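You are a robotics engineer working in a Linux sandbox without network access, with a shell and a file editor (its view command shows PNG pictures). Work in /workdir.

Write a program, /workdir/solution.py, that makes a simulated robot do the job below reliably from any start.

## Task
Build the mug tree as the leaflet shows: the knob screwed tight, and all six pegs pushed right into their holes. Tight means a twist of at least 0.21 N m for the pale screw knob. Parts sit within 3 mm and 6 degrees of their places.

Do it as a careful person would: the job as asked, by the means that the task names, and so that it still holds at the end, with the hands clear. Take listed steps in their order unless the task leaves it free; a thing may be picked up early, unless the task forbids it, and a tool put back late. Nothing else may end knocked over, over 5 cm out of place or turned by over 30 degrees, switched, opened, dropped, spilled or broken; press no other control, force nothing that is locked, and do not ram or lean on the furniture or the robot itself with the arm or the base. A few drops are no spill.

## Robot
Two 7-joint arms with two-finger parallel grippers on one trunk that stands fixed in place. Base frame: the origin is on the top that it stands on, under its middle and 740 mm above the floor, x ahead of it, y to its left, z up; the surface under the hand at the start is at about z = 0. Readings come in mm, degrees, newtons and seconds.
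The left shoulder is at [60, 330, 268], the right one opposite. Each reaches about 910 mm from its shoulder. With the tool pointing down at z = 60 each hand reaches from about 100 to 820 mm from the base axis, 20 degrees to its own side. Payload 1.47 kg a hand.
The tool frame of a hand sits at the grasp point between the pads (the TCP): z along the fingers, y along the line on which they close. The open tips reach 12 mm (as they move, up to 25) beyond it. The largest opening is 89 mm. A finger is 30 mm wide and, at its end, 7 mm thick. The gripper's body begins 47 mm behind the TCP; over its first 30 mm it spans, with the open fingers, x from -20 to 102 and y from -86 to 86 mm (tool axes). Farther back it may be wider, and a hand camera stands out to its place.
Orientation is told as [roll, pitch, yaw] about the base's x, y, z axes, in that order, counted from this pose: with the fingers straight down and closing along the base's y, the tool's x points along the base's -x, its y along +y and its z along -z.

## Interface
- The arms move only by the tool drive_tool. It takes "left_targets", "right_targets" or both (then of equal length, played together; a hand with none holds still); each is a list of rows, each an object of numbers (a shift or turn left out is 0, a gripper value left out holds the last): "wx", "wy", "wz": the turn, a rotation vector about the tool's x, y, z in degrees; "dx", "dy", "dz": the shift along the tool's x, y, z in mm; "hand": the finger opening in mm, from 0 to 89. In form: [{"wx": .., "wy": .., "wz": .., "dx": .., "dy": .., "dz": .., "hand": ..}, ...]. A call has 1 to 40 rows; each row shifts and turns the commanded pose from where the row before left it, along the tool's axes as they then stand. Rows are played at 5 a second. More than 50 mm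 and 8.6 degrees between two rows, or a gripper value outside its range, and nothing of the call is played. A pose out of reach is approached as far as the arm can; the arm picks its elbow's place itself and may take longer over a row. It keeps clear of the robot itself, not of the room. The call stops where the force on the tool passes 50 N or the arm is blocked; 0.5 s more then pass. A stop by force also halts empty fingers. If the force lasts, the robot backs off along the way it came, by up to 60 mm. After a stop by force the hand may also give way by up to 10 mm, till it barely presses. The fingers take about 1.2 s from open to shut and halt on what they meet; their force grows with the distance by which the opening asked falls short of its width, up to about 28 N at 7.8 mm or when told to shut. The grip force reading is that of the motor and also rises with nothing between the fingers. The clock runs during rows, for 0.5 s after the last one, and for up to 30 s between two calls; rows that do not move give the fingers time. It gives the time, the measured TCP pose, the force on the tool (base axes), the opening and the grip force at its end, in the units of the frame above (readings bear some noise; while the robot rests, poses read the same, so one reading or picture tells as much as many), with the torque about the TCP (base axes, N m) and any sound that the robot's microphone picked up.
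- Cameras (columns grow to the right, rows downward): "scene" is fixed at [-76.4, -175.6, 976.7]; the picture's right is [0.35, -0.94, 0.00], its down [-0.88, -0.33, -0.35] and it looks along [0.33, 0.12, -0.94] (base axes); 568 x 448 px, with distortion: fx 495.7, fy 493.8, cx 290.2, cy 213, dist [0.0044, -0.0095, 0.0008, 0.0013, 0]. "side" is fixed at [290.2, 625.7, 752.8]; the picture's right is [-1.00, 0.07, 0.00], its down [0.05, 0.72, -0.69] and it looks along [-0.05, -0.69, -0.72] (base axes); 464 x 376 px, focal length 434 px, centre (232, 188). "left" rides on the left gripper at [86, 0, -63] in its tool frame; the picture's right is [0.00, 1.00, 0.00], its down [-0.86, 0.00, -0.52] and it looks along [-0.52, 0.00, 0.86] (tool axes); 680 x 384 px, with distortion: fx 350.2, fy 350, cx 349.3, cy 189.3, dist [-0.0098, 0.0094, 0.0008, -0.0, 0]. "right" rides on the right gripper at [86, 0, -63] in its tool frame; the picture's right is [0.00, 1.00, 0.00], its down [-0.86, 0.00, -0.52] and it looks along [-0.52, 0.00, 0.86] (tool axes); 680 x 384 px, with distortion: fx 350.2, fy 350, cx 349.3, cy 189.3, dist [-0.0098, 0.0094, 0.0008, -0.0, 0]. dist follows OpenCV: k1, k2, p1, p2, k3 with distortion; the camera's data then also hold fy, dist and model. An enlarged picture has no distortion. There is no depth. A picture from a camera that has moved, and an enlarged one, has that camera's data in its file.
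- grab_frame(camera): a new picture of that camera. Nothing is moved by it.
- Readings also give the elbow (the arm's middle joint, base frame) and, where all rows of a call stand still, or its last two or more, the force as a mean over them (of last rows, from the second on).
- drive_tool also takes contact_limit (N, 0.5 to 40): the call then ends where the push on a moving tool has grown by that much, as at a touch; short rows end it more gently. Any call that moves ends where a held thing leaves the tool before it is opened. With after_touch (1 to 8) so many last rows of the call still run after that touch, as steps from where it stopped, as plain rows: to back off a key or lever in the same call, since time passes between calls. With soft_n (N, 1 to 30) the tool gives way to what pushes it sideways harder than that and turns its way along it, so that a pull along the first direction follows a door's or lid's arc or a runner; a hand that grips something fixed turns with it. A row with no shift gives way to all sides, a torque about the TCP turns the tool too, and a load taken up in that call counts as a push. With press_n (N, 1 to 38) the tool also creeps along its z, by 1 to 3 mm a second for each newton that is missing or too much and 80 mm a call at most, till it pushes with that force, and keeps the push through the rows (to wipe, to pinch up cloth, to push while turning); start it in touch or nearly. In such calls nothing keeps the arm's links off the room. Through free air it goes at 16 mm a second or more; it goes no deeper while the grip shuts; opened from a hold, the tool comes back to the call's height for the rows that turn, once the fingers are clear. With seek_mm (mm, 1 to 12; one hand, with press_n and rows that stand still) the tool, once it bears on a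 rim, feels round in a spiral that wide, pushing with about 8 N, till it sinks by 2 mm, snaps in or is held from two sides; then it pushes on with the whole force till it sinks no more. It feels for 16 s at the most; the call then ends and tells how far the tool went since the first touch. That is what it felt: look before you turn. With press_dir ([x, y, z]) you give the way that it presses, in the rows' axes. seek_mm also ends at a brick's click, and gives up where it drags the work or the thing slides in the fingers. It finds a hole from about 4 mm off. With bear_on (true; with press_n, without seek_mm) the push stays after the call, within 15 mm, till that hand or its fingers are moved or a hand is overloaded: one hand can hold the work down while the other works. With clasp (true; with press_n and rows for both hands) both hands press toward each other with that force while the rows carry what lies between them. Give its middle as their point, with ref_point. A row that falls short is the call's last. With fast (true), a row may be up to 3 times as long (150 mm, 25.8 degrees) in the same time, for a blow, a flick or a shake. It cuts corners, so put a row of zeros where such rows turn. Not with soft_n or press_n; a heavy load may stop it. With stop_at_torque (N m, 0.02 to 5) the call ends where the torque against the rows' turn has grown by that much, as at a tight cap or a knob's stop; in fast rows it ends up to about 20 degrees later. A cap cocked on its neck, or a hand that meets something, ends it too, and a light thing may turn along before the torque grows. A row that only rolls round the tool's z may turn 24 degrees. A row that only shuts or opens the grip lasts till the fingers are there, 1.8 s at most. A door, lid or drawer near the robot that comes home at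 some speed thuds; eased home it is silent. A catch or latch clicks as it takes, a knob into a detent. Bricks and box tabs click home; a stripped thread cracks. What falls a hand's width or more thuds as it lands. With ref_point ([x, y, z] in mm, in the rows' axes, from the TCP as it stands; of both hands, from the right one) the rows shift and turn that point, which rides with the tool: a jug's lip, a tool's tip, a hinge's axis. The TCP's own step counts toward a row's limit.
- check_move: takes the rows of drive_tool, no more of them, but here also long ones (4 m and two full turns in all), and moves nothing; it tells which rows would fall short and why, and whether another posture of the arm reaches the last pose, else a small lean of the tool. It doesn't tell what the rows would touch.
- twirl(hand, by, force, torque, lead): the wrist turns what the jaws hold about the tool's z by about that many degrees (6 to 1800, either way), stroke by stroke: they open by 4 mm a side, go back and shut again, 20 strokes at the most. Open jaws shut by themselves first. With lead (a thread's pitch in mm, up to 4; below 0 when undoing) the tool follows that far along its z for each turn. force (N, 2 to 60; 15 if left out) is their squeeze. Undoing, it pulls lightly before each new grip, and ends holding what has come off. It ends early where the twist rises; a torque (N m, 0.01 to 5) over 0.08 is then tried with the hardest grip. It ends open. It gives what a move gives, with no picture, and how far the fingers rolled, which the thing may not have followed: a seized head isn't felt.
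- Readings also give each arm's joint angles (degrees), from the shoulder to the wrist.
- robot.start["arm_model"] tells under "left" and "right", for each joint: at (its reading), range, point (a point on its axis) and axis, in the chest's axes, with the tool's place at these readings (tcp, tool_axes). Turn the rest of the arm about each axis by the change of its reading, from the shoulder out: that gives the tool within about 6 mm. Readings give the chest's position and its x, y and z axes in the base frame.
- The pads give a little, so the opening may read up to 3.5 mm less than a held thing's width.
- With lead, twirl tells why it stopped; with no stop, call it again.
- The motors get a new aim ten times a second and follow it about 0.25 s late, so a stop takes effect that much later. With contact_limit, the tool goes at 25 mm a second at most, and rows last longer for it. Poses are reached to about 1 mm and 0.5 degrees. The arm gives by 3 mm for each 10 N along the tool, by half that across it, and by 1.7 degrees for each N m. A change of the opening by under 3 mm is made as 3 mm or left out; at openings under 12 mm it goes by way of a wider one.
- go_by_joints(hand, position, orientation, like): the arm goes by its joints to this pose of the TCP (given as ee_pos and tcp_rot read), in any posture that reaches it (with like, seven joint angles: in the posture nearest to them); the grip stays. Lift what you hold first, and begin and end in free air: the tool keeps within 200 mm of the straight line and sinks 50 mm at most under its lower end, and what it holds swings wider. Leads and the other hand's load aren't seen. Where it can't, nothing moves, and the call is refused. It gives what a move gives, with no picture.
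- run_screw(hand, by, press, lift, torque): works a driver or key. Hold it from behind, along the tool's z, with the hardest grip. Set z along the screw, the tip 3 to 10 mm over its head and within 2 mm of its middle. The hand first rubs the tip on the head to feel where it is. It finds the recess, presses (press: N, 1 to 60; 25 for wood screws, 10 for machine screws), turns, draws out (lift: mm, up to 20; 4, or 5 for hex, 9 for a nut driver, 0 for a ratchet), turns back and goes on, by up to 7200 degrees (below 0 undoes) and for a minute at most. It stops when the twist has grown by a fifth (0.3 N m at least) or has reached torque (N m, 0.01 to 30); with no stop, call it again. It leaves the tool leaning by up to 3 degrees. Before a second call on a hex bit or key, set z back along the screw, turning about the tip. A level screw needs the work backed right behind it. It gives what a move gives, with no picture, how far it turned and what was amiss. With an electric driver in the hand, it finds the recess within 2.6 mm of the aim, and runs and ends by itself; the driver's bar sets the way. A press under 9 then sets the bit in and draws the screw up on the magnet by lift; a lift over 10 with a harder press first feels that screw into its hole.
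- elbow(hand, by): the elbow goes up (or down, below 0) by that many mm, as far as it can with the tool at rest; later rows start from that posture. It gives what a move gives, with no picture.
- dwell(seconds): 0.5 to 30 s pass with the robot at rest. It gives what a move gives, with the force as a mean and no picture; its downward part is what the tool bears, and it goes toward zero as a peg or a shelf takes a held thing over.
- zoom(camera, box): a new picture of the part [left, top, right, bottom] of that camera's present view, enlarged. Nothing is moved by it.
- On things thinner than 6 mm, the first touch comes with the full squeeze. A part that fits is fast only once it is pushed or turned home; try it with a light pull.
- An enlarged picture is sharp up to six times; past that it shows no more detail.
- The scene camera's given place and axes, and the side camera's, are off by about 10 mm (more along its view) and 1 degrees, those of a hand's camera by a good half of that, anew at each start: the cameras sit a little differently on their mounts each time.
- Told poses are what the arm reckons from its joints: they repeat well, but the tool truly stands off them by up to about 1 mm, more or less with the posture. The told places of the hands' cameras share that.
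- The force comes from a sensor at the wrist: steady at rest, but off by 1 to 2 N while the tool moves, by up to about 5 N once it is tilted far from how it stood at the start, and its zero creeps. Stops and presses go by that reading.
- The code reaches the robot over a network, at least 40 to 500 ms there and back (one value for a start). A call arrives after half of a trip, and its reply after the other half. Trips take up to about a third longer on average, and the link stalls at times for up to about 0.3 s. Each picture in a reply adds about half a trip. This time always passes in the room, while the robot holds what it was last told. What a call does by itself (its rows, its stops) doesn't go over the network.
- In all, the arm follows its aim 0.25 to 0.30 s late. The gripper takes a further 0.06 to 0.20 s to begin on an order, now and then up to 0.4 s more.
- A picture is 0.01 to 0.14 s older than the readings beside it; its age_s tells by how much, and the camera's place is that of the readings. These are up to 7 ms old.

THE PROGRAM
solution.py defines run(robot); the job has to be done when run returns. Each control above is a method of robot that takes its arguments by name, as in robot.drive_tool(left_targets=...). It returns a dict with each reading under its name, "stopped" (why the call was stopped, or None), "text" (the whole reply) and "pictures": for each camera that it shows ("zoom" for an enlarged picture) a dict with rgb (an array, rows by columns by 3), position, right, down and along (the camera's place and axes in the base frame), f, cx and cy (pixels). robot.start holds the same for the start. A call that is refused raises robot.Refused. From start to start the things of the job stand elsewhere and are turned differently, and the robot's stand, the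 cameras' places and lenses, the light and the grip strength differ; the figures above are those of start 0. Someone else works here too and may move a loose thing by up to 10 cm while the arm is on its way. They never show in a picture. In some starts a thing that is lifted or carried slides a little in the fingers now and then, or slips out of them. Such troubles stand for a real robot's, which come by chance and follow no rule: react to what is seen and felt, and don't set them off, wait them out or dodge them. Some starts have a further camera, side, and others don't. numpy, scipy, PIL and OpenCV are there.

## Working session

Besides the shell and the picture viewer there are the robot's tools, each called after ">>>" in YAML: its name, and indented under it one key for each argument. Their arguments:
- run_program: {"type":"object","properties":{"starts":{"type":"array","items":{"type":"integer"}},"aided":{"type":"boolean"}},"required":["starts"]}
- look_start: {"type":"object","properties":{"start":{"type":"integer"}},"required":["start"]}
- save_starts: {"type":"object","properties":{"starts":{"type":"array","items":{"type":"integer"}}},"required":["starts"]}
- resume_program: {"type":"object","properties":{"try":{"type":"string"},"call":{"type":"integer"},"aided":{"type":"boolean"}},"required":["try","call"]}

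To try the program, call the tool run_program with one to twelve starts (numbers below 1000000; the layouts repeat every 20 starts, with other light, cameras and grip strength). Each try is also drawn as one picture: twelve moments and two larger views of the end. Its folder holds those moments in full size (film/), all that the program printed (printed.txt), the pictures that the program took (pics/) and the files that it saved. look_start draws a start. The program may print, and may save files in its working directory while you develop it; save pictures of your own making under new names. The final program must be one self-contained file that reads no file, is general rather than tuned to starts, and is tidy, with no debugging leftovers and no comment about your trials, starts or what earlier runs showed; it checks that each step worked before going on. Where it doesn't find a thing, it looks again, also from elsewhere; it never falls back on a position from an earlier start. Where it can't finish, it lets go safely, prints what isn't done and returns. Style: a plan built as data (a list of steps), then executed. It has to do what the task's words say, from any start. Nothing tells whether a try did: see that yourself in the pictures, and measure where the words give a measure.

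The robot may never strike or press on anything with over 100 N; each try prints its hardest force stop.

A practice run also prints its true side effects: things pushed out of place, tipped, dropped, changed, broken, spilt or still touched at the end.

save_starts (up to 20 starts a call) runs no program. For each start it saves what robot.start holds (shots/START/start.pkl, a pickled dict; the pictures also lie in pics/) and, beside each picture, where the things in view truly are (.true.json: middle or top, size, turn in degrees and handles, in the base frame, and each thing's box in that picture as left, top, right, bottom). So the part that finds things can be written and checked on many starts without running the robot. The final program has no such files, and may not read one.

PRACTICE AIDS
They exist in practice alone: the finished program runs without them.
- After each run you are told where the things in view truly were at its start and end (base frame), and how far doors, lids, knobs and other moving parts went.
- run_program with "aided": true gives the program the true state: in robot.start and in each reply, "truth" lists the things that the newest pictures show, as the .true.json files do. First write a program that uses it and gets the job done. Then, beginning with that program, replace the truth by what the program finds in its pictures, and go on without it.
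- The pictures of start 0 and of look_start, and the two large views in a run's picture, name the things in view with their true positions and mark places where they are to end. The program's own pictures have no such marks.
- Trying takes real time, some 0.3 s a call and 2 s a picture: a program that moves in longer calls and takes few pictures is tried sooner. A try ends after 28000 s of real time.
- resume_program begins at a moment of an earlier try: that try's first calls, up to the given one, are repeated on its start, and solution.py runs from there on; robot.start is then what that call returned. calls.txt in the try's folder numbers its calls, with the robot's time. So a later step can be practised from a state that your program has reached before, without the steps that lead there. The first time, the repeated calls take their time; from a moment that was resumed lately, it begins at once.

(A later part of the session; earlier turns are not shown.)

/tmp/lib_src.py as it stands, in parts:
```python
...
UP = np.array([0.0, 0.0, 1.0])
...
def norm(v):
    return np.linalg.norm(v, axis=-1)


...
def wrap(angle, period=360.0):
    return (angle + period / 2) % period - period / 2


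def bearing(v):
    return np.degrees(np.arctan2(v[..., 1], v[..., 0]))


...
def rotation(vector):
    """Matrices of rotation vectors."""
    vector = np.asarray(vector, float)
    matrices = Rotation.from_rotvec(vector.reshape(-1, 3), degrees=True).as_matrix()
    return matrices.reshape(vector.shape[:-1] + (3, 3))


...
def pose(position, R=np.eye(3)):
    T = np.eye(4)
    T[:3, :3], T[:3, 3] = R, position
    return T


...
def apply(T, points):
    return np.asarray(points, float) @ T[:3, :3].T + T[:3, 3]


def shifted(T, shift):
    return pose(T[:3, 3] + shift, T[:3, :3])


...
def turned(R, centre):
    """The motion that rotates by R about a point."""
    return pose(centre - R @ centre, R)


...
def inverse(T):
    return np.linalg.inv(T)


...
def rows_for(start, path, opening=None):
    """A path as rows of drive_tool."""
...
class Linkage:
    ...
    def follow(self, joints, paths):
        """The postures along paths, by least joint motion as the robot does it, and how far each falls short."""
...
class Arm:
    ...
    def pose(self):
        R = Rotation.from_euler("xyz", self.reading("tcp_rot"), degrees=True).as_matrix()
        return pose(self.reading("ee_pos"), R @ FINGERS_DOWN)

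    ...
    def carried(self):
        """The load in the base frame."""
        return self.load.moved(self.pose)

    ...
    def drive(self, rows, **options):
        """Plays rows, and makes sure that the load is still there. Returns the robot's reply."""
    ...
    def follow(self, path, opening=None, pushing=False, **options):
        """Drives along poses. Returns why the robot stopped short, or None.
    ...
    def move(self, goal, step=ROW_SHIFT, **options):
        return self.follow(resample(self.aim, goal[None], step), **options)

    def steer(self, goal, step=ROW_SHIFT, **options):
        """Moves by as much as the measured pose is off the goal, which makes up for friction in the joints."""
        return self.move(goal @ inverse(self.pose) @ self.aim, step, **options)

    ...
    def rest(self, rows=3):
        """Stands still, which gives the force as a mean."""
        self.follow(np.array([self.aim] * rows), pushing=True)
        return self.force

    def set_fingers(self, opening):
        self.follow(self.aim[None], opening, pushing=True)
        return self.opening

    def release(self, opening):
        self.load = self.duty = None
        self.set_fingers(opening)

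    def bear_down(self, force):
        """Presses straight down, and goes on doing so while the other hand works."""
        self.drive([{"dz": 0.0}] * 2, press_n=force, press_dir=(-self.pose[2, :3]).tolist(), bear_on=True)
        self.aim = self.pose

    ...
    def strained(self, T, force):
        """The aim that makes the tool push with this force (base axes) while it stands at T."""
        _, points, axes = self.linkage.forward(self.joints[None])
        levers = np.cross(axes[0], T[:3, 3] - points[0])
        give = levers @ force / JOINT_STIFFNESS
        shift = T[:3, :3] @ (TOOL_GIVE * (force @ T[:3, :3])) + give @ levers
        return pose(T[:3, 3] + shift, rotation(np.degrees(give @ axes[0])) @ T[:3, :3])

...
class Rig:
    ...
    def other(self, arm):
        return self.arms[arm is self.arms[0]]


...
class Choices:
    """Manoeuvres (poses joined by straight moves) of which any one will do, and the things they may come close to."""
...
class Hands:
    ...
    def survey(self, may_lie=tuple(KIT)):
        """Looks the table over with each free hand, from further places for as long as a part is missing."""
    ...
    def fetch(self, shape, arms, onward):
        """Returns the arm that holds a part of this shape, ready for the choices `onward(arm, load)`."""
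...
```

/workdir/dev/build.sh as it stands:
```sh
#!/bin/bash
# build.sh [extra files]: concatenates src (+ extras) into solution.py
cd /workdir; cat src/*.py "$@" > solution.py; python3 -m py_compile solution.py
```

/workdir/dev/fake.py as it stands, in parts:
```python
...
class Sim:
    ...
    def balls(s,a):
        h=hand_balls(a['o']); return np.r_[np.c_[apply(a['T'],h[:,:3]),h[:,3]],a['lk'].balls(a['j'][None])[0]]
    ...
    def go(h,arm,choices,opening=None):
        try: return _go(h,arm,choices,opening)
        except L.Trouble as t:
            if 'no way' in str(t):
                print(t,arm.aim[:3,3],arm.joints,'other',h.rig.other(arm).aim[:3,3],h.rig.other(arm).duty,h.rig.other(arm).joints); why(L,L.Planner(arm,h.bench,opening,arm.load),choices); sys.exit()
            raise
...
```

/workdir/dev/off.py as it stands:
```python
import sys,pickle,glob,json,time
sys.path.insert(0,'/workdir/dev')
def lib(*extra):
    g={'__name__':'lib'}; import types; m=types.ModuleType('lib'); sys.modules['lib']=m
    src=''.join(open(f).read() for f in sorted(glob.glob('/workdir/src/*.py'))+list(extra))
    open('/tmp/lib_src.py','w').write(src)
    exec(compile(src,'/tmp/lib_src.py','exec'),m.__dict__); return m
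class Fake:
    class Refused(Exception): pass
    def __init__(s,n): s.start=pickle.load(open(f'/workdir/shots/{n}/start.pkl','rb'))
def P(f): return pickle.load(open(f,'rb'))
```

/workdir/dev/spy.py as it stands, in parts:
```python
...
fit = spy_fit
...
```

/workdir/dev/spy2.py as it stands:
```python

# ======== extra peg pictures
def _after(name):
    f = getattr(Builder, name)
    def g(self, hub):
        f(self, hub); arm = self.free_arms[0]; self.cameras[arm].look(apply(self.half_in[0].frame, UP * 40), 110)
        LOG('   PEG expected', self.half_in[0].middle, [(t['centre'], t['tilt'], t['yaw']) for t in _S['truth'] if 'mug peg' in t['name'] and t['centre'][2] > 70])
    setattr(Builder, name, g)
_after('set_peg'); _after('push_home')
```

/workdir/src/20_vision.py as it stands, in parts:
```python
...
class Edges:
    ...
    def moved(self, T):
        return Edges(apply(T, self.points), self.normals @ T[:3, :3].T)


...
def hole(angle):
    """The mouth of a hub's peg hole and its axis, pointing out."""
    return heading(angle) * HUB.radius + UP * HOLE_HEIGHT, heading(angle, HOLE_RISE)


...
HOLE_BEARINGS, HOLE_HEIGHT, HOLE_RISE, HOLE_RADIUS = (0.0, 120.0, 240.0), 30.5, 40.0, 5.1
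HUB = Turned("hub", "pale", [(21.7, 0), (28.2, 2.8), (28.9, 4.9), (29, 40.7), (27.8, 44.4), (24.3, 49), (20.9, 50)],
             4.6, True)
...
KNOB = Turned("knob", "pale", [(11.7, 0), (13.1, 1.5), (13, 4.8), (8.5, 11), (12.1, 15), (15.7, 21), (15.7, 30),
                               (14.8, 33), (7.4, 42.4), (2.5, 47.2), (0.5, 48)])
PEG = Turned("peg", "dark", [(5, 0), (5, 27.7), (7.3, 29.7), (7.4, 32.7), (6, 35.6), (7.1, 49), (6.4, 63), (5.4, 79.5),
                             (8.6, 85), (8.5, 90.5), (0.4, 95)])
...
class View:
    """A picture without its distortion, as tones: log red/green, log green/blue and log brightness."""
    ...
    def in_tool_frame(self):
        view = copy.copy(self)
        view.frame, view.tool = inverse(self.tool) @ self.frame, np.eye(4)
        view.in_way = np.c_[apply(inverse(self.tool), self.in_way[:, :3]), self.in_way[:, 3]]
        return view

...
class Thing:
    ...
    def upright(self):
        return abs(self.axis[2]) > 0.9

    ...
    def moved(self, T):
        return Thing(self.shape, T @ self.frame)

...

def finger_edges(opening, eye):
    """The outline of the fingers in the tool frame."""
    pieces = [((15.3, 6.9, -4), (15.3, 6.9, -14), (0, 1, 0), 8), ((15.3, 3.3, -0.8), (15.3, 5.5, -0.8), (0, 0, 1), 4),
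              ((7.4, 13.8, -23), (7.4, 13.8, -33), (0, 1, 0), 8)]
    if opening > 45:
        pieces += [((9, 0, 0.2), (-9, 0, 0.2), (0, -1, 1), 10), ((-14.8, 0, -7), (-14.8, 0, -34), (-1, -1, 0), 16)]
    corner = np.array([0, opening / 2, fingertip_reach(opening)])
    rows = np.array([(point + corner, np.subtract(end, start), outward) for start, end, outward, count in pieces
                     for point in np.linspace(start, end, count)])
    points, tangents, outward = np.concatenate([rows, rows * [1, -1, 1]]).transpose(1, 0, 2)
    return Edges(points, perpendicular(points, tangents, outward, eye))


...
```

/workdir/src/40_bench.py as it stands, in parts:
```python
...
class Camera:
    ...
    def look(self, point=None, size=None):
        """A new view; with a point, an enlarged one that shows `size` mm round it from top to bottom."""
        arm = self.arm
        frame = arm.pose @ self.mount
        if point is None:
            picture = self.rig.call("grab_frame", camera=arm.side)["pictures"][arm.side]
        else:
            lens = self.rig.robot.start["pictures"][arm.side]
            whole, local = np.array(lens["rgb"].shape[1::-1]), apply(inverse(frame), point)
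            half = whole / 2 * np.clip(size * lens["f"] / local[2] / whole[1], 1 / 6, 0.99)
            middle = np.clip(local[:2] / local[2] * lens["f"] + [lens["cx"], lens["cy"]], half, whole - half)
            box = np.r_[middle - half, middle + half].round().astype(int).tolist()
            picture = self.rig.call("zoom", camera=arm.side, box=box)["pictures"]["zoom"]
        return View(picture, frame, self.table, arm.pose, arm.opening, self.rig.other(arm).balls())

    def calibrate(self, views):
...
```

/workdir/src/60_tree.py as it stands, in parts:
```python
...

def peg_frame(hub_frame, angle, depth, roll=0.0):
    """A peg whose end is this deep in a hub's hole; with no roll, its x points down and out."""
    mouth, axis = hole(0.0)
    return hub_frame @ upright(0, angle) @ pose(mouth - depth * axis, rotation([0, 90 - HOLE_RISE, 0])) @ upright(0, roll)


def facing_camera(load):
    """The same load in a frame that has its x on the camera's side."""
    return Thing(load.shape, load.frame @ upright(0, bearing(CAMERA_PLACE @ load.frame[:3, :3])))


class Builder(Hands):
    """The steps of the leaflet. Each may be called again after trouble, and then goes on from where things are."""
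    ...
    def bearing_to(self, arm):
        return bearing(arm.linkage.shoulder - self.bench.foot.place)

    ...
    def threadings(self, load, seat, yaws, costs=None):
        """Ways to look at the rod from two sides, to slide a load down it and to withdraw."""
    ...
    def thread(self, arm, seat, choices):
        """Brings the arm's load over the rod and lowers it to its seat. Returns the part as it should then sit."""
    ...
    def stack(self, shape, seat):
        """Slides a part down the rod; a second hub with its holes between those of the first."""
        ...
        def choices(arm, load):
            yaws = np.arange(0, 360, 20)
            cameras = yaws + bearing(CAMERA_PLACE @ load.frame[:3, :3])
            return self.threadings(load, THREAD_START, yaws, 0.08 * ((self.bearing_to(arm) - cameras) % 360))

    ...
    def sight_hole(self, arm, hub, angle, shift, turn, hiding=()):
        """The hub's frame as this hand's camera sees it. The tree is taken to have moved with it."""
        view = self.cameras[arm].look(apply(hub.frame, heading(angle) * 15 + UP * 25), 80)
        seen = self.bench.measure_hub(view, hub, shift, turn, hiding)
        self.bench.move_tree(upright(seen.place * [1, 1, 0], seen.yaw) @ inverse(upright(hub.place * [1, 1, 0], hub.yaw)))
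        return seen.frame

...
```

View /workdir/dev/m.png

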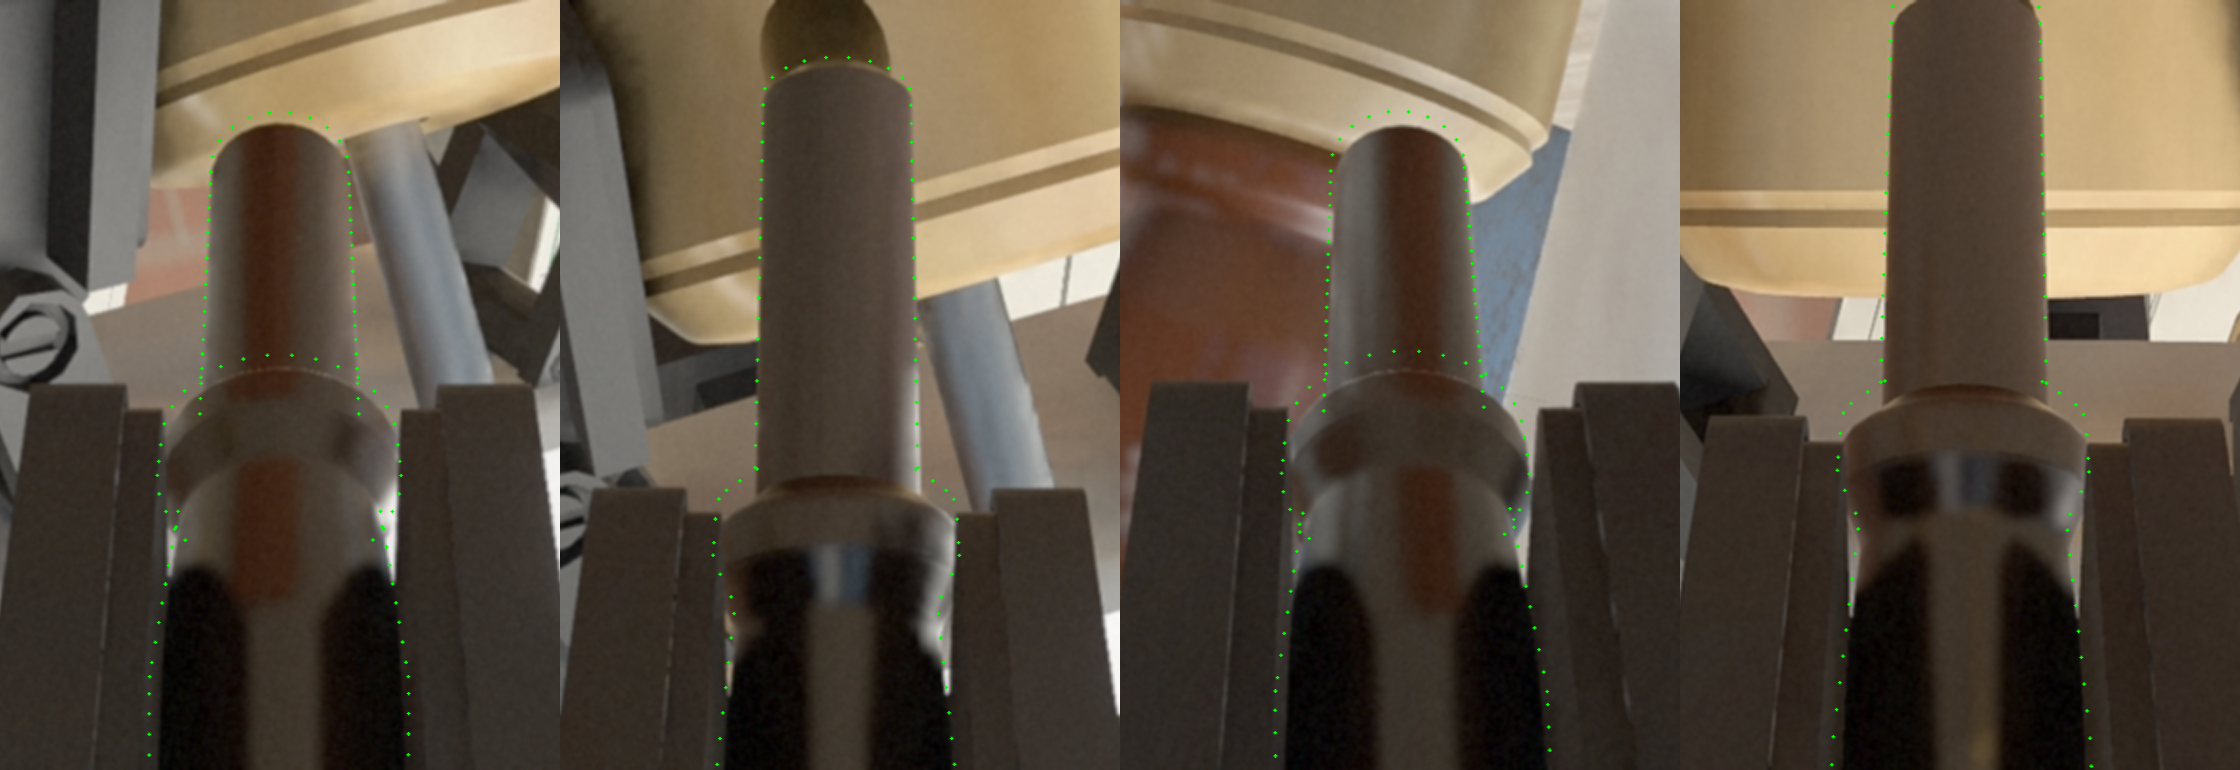

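```bash
cd /workdir && python3 - <<'EOF'
import re
def sub(f,a,b):
    s=open(f).read(); assert s.count(a)==1,(f,a,s.count(a)); open(f,'w').write(s.replace(a,b))
sub('src/40_bench.py','''        frame = arm.pose @ self.mount
        if point is None:
''','''        frame, in_way = arm.pose @ self.mount, self.rig.other(arm).balls()
        if point is None:
''')
sub('src/40_bench.py','''        return View(picture, frame, self.table, arm.pose, arm.opening, self.rig.other(arm).balls())
''','''            in_way = in_way[norm(in_way[:, :3] - frame[:3, 3]) < norm(local)]
        return View(picture, frame, self.table, arm.pose, arm.opening, in_way)
''')
sub('src/20_vision.py','''def finger_edges(opening, eye):''','''def measure_peg(view, peg):
    """A peg in the fingers, all in the tool frame. It swivels between the pads when its end is pushed aside."""
    pivot = apply(peg.frame, UP * 44)
    rated = []
    for swivel in (0, -4, 4, -8, 8, -13, 13, -19, 19):
        trial = peg.moved(turned(rotation([0, swivel, 0]), pivot))
        found = fit([view], [trial], (0.8, 0.3, 1.5, 0.2, 2, 0.2), pose(pivot), reach=4, holes=False)
        rated.append((found.agreement - 0.003 * abs(swivel), trial.moved(found.motion)))
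    return max(rated, key=lambda pair: pair[0])[1]


def finger_edges(opening, eye):''')
sub('src/60_tree.py','''def peg_frame(hub_frame, angle, depth, roll=0.0):
    """A peg whose end is this deep in a hub's hole; with no roll, its x points down and out."""
    mouth, axis = hole(0.0)
    return hub_frame @ upright(0, angle) @ pose(mouth - depth * axis, rotation([0, 90 - HOLE_RISE, 0])) @ upright(0, roll)
''','''def peg_frame(hub_frame, angle, depth, roll=0.0, rise=0.0):
    """A peg whose end is this deep in a hub's hole and this far over its axis; with no roll, its x points down."""
    mouth = hub_frame @ upright(0, angle) @ pose(hole(0.0)[0], rotation([0, 90 - HOLE_RISE, 0]))
    return mouth @ upright([-rise, 0, -depth], roll)
''')
EOF
cat > dev/x9.py <<'EOF'

# ======== experiment: peg entry by roll, and pull test
SCOOP = [(-7, -3), (-3, -2.8), (-1, 0), (.5, 1.5), (6, 1), (12, 0)]
def poly(points, step=1.5):
    out = []
    for a, b in zip(np.array(points, float), np.array(points[1:], float)):
        n = int(np.ceil(norm(b - a) / step)); out += [a + (b - a) * k / n for k in range(1, n + 1)]
    return out
def experiment(robot):
    b = Builder(robot); _S['b'] = b; bench = b.bench; left, right = b.rig.arms
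    b.survey((KNOB,))
    yaws = b.bearing_to(right) + np.array([-20, 0, 20, 100, 120, 140, 220, 240, 260])
    def onward(arm, load):
        ok = [y for y in yaws if abs(wrap(y + bearing(apply(inverse(load.frame), [0, 0, -200])) - b.bearing_to(right) - 180)) < 45]
        return b.threadings(load, 98, ok)
    def again(f):
        for _ in range(3):
            try: return f()
            except Lost as t: print(t); b.survey()
    again(lambda: b.fetch(HUB, [left], onward)); hub = b.thread(left, 98, onward(left, left.load)); bench.stack.append(hub)
    left.load = None; left.duty = 'holding'; left.bear_down(8)
    angle = min(HOLE_BEARINGS, key=lambda a: abs(wrap(hub.yaw + a - b.bearing_to(right))))
    def ins(load):
        load = facing_camera(load); rolls = np.array([-90, 90, -75, 75, -105, 105, 0, -20, 20])
        return Choices([[peg_frame(hub.frame, angle, d, r) @ inverse(load.frame) for d in (-30, 12, -70)] for r in rolls], [hub], np.array([0, 0, 2, 2, 2, 2, 30, 30, 30]))
    arm = again(lambda: b.fetch(PEG, [right], lambda _, load: ins(load))); cam = b.cameras[arm]
    arm.load = facing_camera(arm.load); choices = ins(arm.load)
    start = choices.manoeuvres[b.go(arm, choices)][0] @ arm.load.frame
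    roll = bearing((inverse(peg_frame(hub.frame, angle, 0)) @ start)[:3, 0]); print('roll', roll)
    def sight(shift, turn):
        arm.load = measure_peg(cam.look(apply(arm.carried.frame, UP * 18), 50).in_tool_frame(), arm.load)
        return peg_frame(b.sight_hole(arm, hub, angle, shift, turn, [arm.carried]), angle, 0)
    def at(mouth, d, up, side=0): return mouth @ pose([-up, side, -d]) @ upright(0, roll) @ inverse(arm.load.frame)
    def tip(mouth): p = apply(inverse(mouth), arm.carried.place); return np.array([-p[2], -p[0], p[1]])
    def enter(up, side, end=13):
        mouth = sight(2, 3); off = np.array([0, up, side]); pts = [(*p, 0) for p in SCOOP + [(end, 0)]]
        arm.steer(at(mouth, *(pts[0] + off)), 10); t0 = tip(mouth) - pts[0]; F0 = arm.force
        base = arm.aim @ inverse(arm.pose)
        stop = arm.follow(np.array([base @ at(mouth, *(p + off)) for p in [np.array(pts[0])] + poly(pts)]), contact_limit=7, pushing=True)
        t1 = tip(mouth); F = (arm.force - F0) @ mouth[:3, :3]
        print(f'off{off[1:]} start{t0[1:]} end{t1} F{F} load{arm.load.place}', 'STOP' * bool(stop), 'IN' if t1[0] > 9 else 'caught', flush=True)
        return mouth, t1[0]
    mouth = sight(8, 20); arm.steer(at(mouth, -22, 0, 0), 10)
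    for _ in range(5):
        mouth, d = enter(0, 0)
        if d > 9: break
        arm.move(shifted(arm.aim, mouth[:3, 2] * (22 + d)), 8)
    ax = mouth[:3, 2]
    def step(d, tag):
        r = arm.drive(rows_for(arm.aim, np.array([shifted(arm.aim, -ax * d)] * 3))); arm.aim = shifted(arm.aim, -ax * d)
        F = arm.force @ mouth[:3, :3]; print(tag, tip(mouth), F, 'SOUND' * ('sound' in r['text'] or 'click' in r['text']), flush=True); return F[2]
    def look(tag):
        cam.look(apply(mouth, UP * 15), 70); print(tag, [(t['name'], t['centre'], t['tilt']) for t in _S['truth'] if t['centre'][2] > 90 and 'leaf' not in t['name']])
    def pull(tag):
        for _ in range(5):
            if step(-1.8, tag) < -7: break
    for _ in range(12):
        if step(1.8, 'push') > 13: break
    look('after 13 N'); pull('pull')
    for _ in range(9):
        if step(1.8, 'push') > 4: break
    grasp, load = arm.pose, arm.load
    for force in (28, 44):
        arm.release(30); arm.move(shifted(arm.aim, ax * 68), 20); arm.set_fingers(0)
        arm.move(shifted(arm.aim, -ax * 30), 2, contact_limit=4); touch = arm.aim; print('touch', apply(inverse(mouth), arm.pose[:3, 3]))
        arm.move(arm.strained(touch, -ax * force), 1.5, pushing=True); arm.rest(); print('pressed', apply(inverse(mouth), arm.pose[:3, 3]), arm.force @ mouth[:3, :3], _S['last']['text'][-200:])
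        arm.move(touch, 3, pushing=True); arm.move(shifted(arm.aim, ax * 8)); arm.set_fingers(30); look(f'after {force} N')
        arm.steer(grasp, 15, contact_limit=5); arm.set_fingers(0); arm.load = load
        pull('pull')
        for _ in range(9):
            if step(1.8, 'push') > 4: break
    arm.move(shifted(arm.aim, ax * (22 + tip(mouth)[0])), 8)
    for up, side in [(0, 0), (0, 1.3), (0, -1.3), (1.3, 0), (-1.3, 0), (0, 2.2), (0, -2.2), (1.3, 1.3), (-1.3, -1.3), (2.3, 0), (-2.3, 0), (0, 3), (0, -3), (0, 0)]:
        mouth, d = enter(up, side)
        arm.move(shifted(arm.aim, mouth[:3, 2] * (22 + d)), 8)
def run(robot):
    try: experiment(robot)
    finally: _pickle.dump(_S['fits'], open('fits.pkl', 'wb')); print('real %.0f' % (_time.time() - _S['t0']), _S['clock'])
EOF
dev/build.sh dev/spy.py dev/x9.py; for n in 5 8 10 12 3 2; do (SPY=1 X=/workdir/dev/x9.py timeout 200 python3 dev/fake.py $n 2>&1 | grep -v "^push\|^pull" | head -5 | cut -c1-200) ; done
```

```text
== layout 5 
roll -74.99999999999999
off[ 0  0] start[ 0. -0.] end[13. -0.  0.] F[ 0.  0.  0.] load[ 0.1 -0.  65.3]  IN
after 13 N []
touch [-0.   0.1 61.4]
== layout 8 
roll 89.99999999999999
off[ 0  0] start[ 0. -0.] end[13.   0.  -0.1] F[ 0.  0.  0.] load[ 0.1 -0.  65.3]  IN
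after 13 N []
touch [ 0.  -0.2 61.6]
== layout 10 
roll -89.99999999999999
off[ 0  0] start[ 0.1 -0. ] end[13.  -0.2  0. ] F[ 0.  0.  0.] load[ 0.1 -0.  65.1]  IN
after 13 N []
touch [  0.1   0.2  61.3]
== layout 12 
roll 5.734297922087117e-16
   SHORT right [  20.3 -116.    58.   173.1   72.5   92.   160.3] [[ 5.7]]
off[ 0  0] start[-0.  -0.1] end[13. -0.  0.] F[ 0.  0.  0.] load[-18.3  -0.6  60.3]  IN
after 13 N []
== layout 3 
roll -20.0
off[ 0  0] start[-0.  0.] end[13.   0.  -0.1] F[ 0.  0.  0.] load[-16.7  -0.   62.5]  IN
after 13 N []
touch [-5.2  1.9 60.6]
== layout 2 
roll 89.99999999999999
off[ 0  0] start[-0. -0.] end[13.  -0.1 -0.1] F[ 0.  0.  0.] load[16.8 -0.  62.3]  IN
after 13 N []
touch [  0.    5.4  60.5]
```

```bash
cd /workdir && (SPY=1 X=/workdir/dev/x9.py timeout 200 python3 dev/fake.py 2 >/dev/null 2>&1); grep -n "measure_peg" /tmp/spy2/log.txt | head -20 | cut -c1-200; S=1 C=3 python3 dev/vf.py /tmp/spy2 v13 v14 v15
```

```text
58:  79.5    fit#11 experiment>sight>measure_peg v[13] ['peg'] d[ 0.2  0.  -0.2] r[ 0.  0. -0.] -> [16.8 -0.  62.4] yaw-0.0 ag1.00 n61
59:  79.5    fit#12 experiment>sight>measure_peg v[13] ['peg'] d[ 0.1  0.  -0.2] r[ 0.   3.7 -0. ] -> [16.8 -0.  62.3] yaw0.0 ag1.00 n60
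60:  79.5    fit#13 experiment>sight>measure_peg v[13] ['peg'] d[ 0.2  0.  -0.1] r[ 0.  -3.7 -0. ] -> [16.8 -0.  62.5] yaw-0.0 ag1.00 n61
61:  79.5    fit#14 experiment>sight>measure_peg v[13] ['peg'] d[ 0.1 -0.  -0.3] r[ 0.   7.5 -0. ] -> [16.8 -0.  62.3] yaw0.0 ag1.00 n60
62:  79.5    fit#15 experiment>sight>measure_peg v[13] ['peg'] d[ 0.2 -0.  -0.1] r[ 0.  -7.4 -0. ] -> [16.8 -0.  62.5] yaw-0.0 ag1.00 n61
63:  79.5    fit#16 experiment>sight>measure_peg v[13] ['peg'] d[ 1.1  0.  -0.6] r[-0.   5.9  0. ] -> [ 12.8   0.   63.4] yaw0.0 ag0.88 n57
64:  79.5    fit#17 experiment>sight>measure_peg v[13] ['peg'] d[-0.9 -0.   0.4] r[-0.  -3.5  0. ] -> [ 22.2   0.   60. ] yaw-0.0 ag0.76 n63
65:  79.5    fit#18 experiment>sight>measure_peg v[13] ['peg'] d[ 0.1 -0.3 -0.2] r[ 0.2  1.7 -0. ] -> [ 3.9 -0.5 65. ] yaw-0.0 ag0.45 n53
66:  79.5    fit#19 experiment>sight>measure_peg v[13] ['peg'] d[-0.9  0.1 -0.4] r[-0.1 -1.5  0. ] -> [ 27.4   0.1  55.8] yaw-0.0 ag0.54 n61
74:  80.5    fit#24 enter>sight>measure_peg v[15] ['peg'] d[ 0.1  0.  -0.1] r[ 0.  -0.1 -0. ] -> [16.8 -0.  62.3] yaw-0.0 ag1.00 n61
75:  80.5    fit#25 enter>sight>measure_peg v[15] ['peg'] d[ 0.   0.  -0.2] r[ 0.   3.7 -0. ] -> [16.8 -0.  62.3] yaw0.0 ag1.00 n60
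76:  80.5    fit#26 enter>sight>measure_peg v[15] ['peg'] d[ 0.1  0.  -0. ] r[ 0.  -3.8 -0. ] -> [16.8 -0.  62.4] yaw-0.0 ag1.00 n61
77:  80.5    fit#27 enter>sight>measure_peg v[15] ['peg'] d[ 0.   0.  -0.3] r[ 0.   7.4 -0. ] -> [16.8 -0.  62.2] yaw0.0 ag1.00 n59
78:  80.5    fit#28 enter>sight>measure_peg v[15] ['peg'] d[ 0.1 -0.   0. ] r[ 0.  -7.5 -0. ] -> [16.9 -0.  62.5] yaw-0.0 ag1.00 n61
79:  80.5    fit#29 enter>sight>measure_peg v[15] ['peg'] d[ 1.   0.  -0.6] r[-0.   5.9  0. ] -> [ 12.9   0.   63.3] yaw0.0 ag0.88 n57
80:  80.5    fit#30 enter>sight>measure_peg v[15] ['peg'] d[-0.8 -0.  -0. ] r[ 0.1 -1.4 -0.1] -> [24.  -0.1 58.6] yaw-0.0 ag0.75 n62
81:  80.5    fit#31 enter>sight>measure_peg v[15] ['peg'] d[ 0.9  0.3  1.2] r[-0.2  2.2  0. ] -> [  5.3   0.4  66.2] yaw-0.0 ag0.64 n53
82:  80.5    fit#32 enter>sight>measure_peg v[15] ['peg'] d[-1.1  0.   0. ] r[-0.1 -4.3  0.1] -> [ 25.5   0.1  57.4] yaw-0.0 ag0.68 n63
171: 206.0    fit#37 enter>sight>measure_peg v[20] ['peg'] d[ 0.8 -0.   2.3] r[-0.   1.3  0. ] -> [18.7 -0.  64.3] yaw0.0 ag0.75 n65
172: 206.0    fit#38 enter>sight>measure_peg v[20] ['peg'] d[ 0.9  0.   1.9] r[ 0.   3.5 -0. ] -> [17.6 -0.  64.3] yaw0.0 ag0.74 n65
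```

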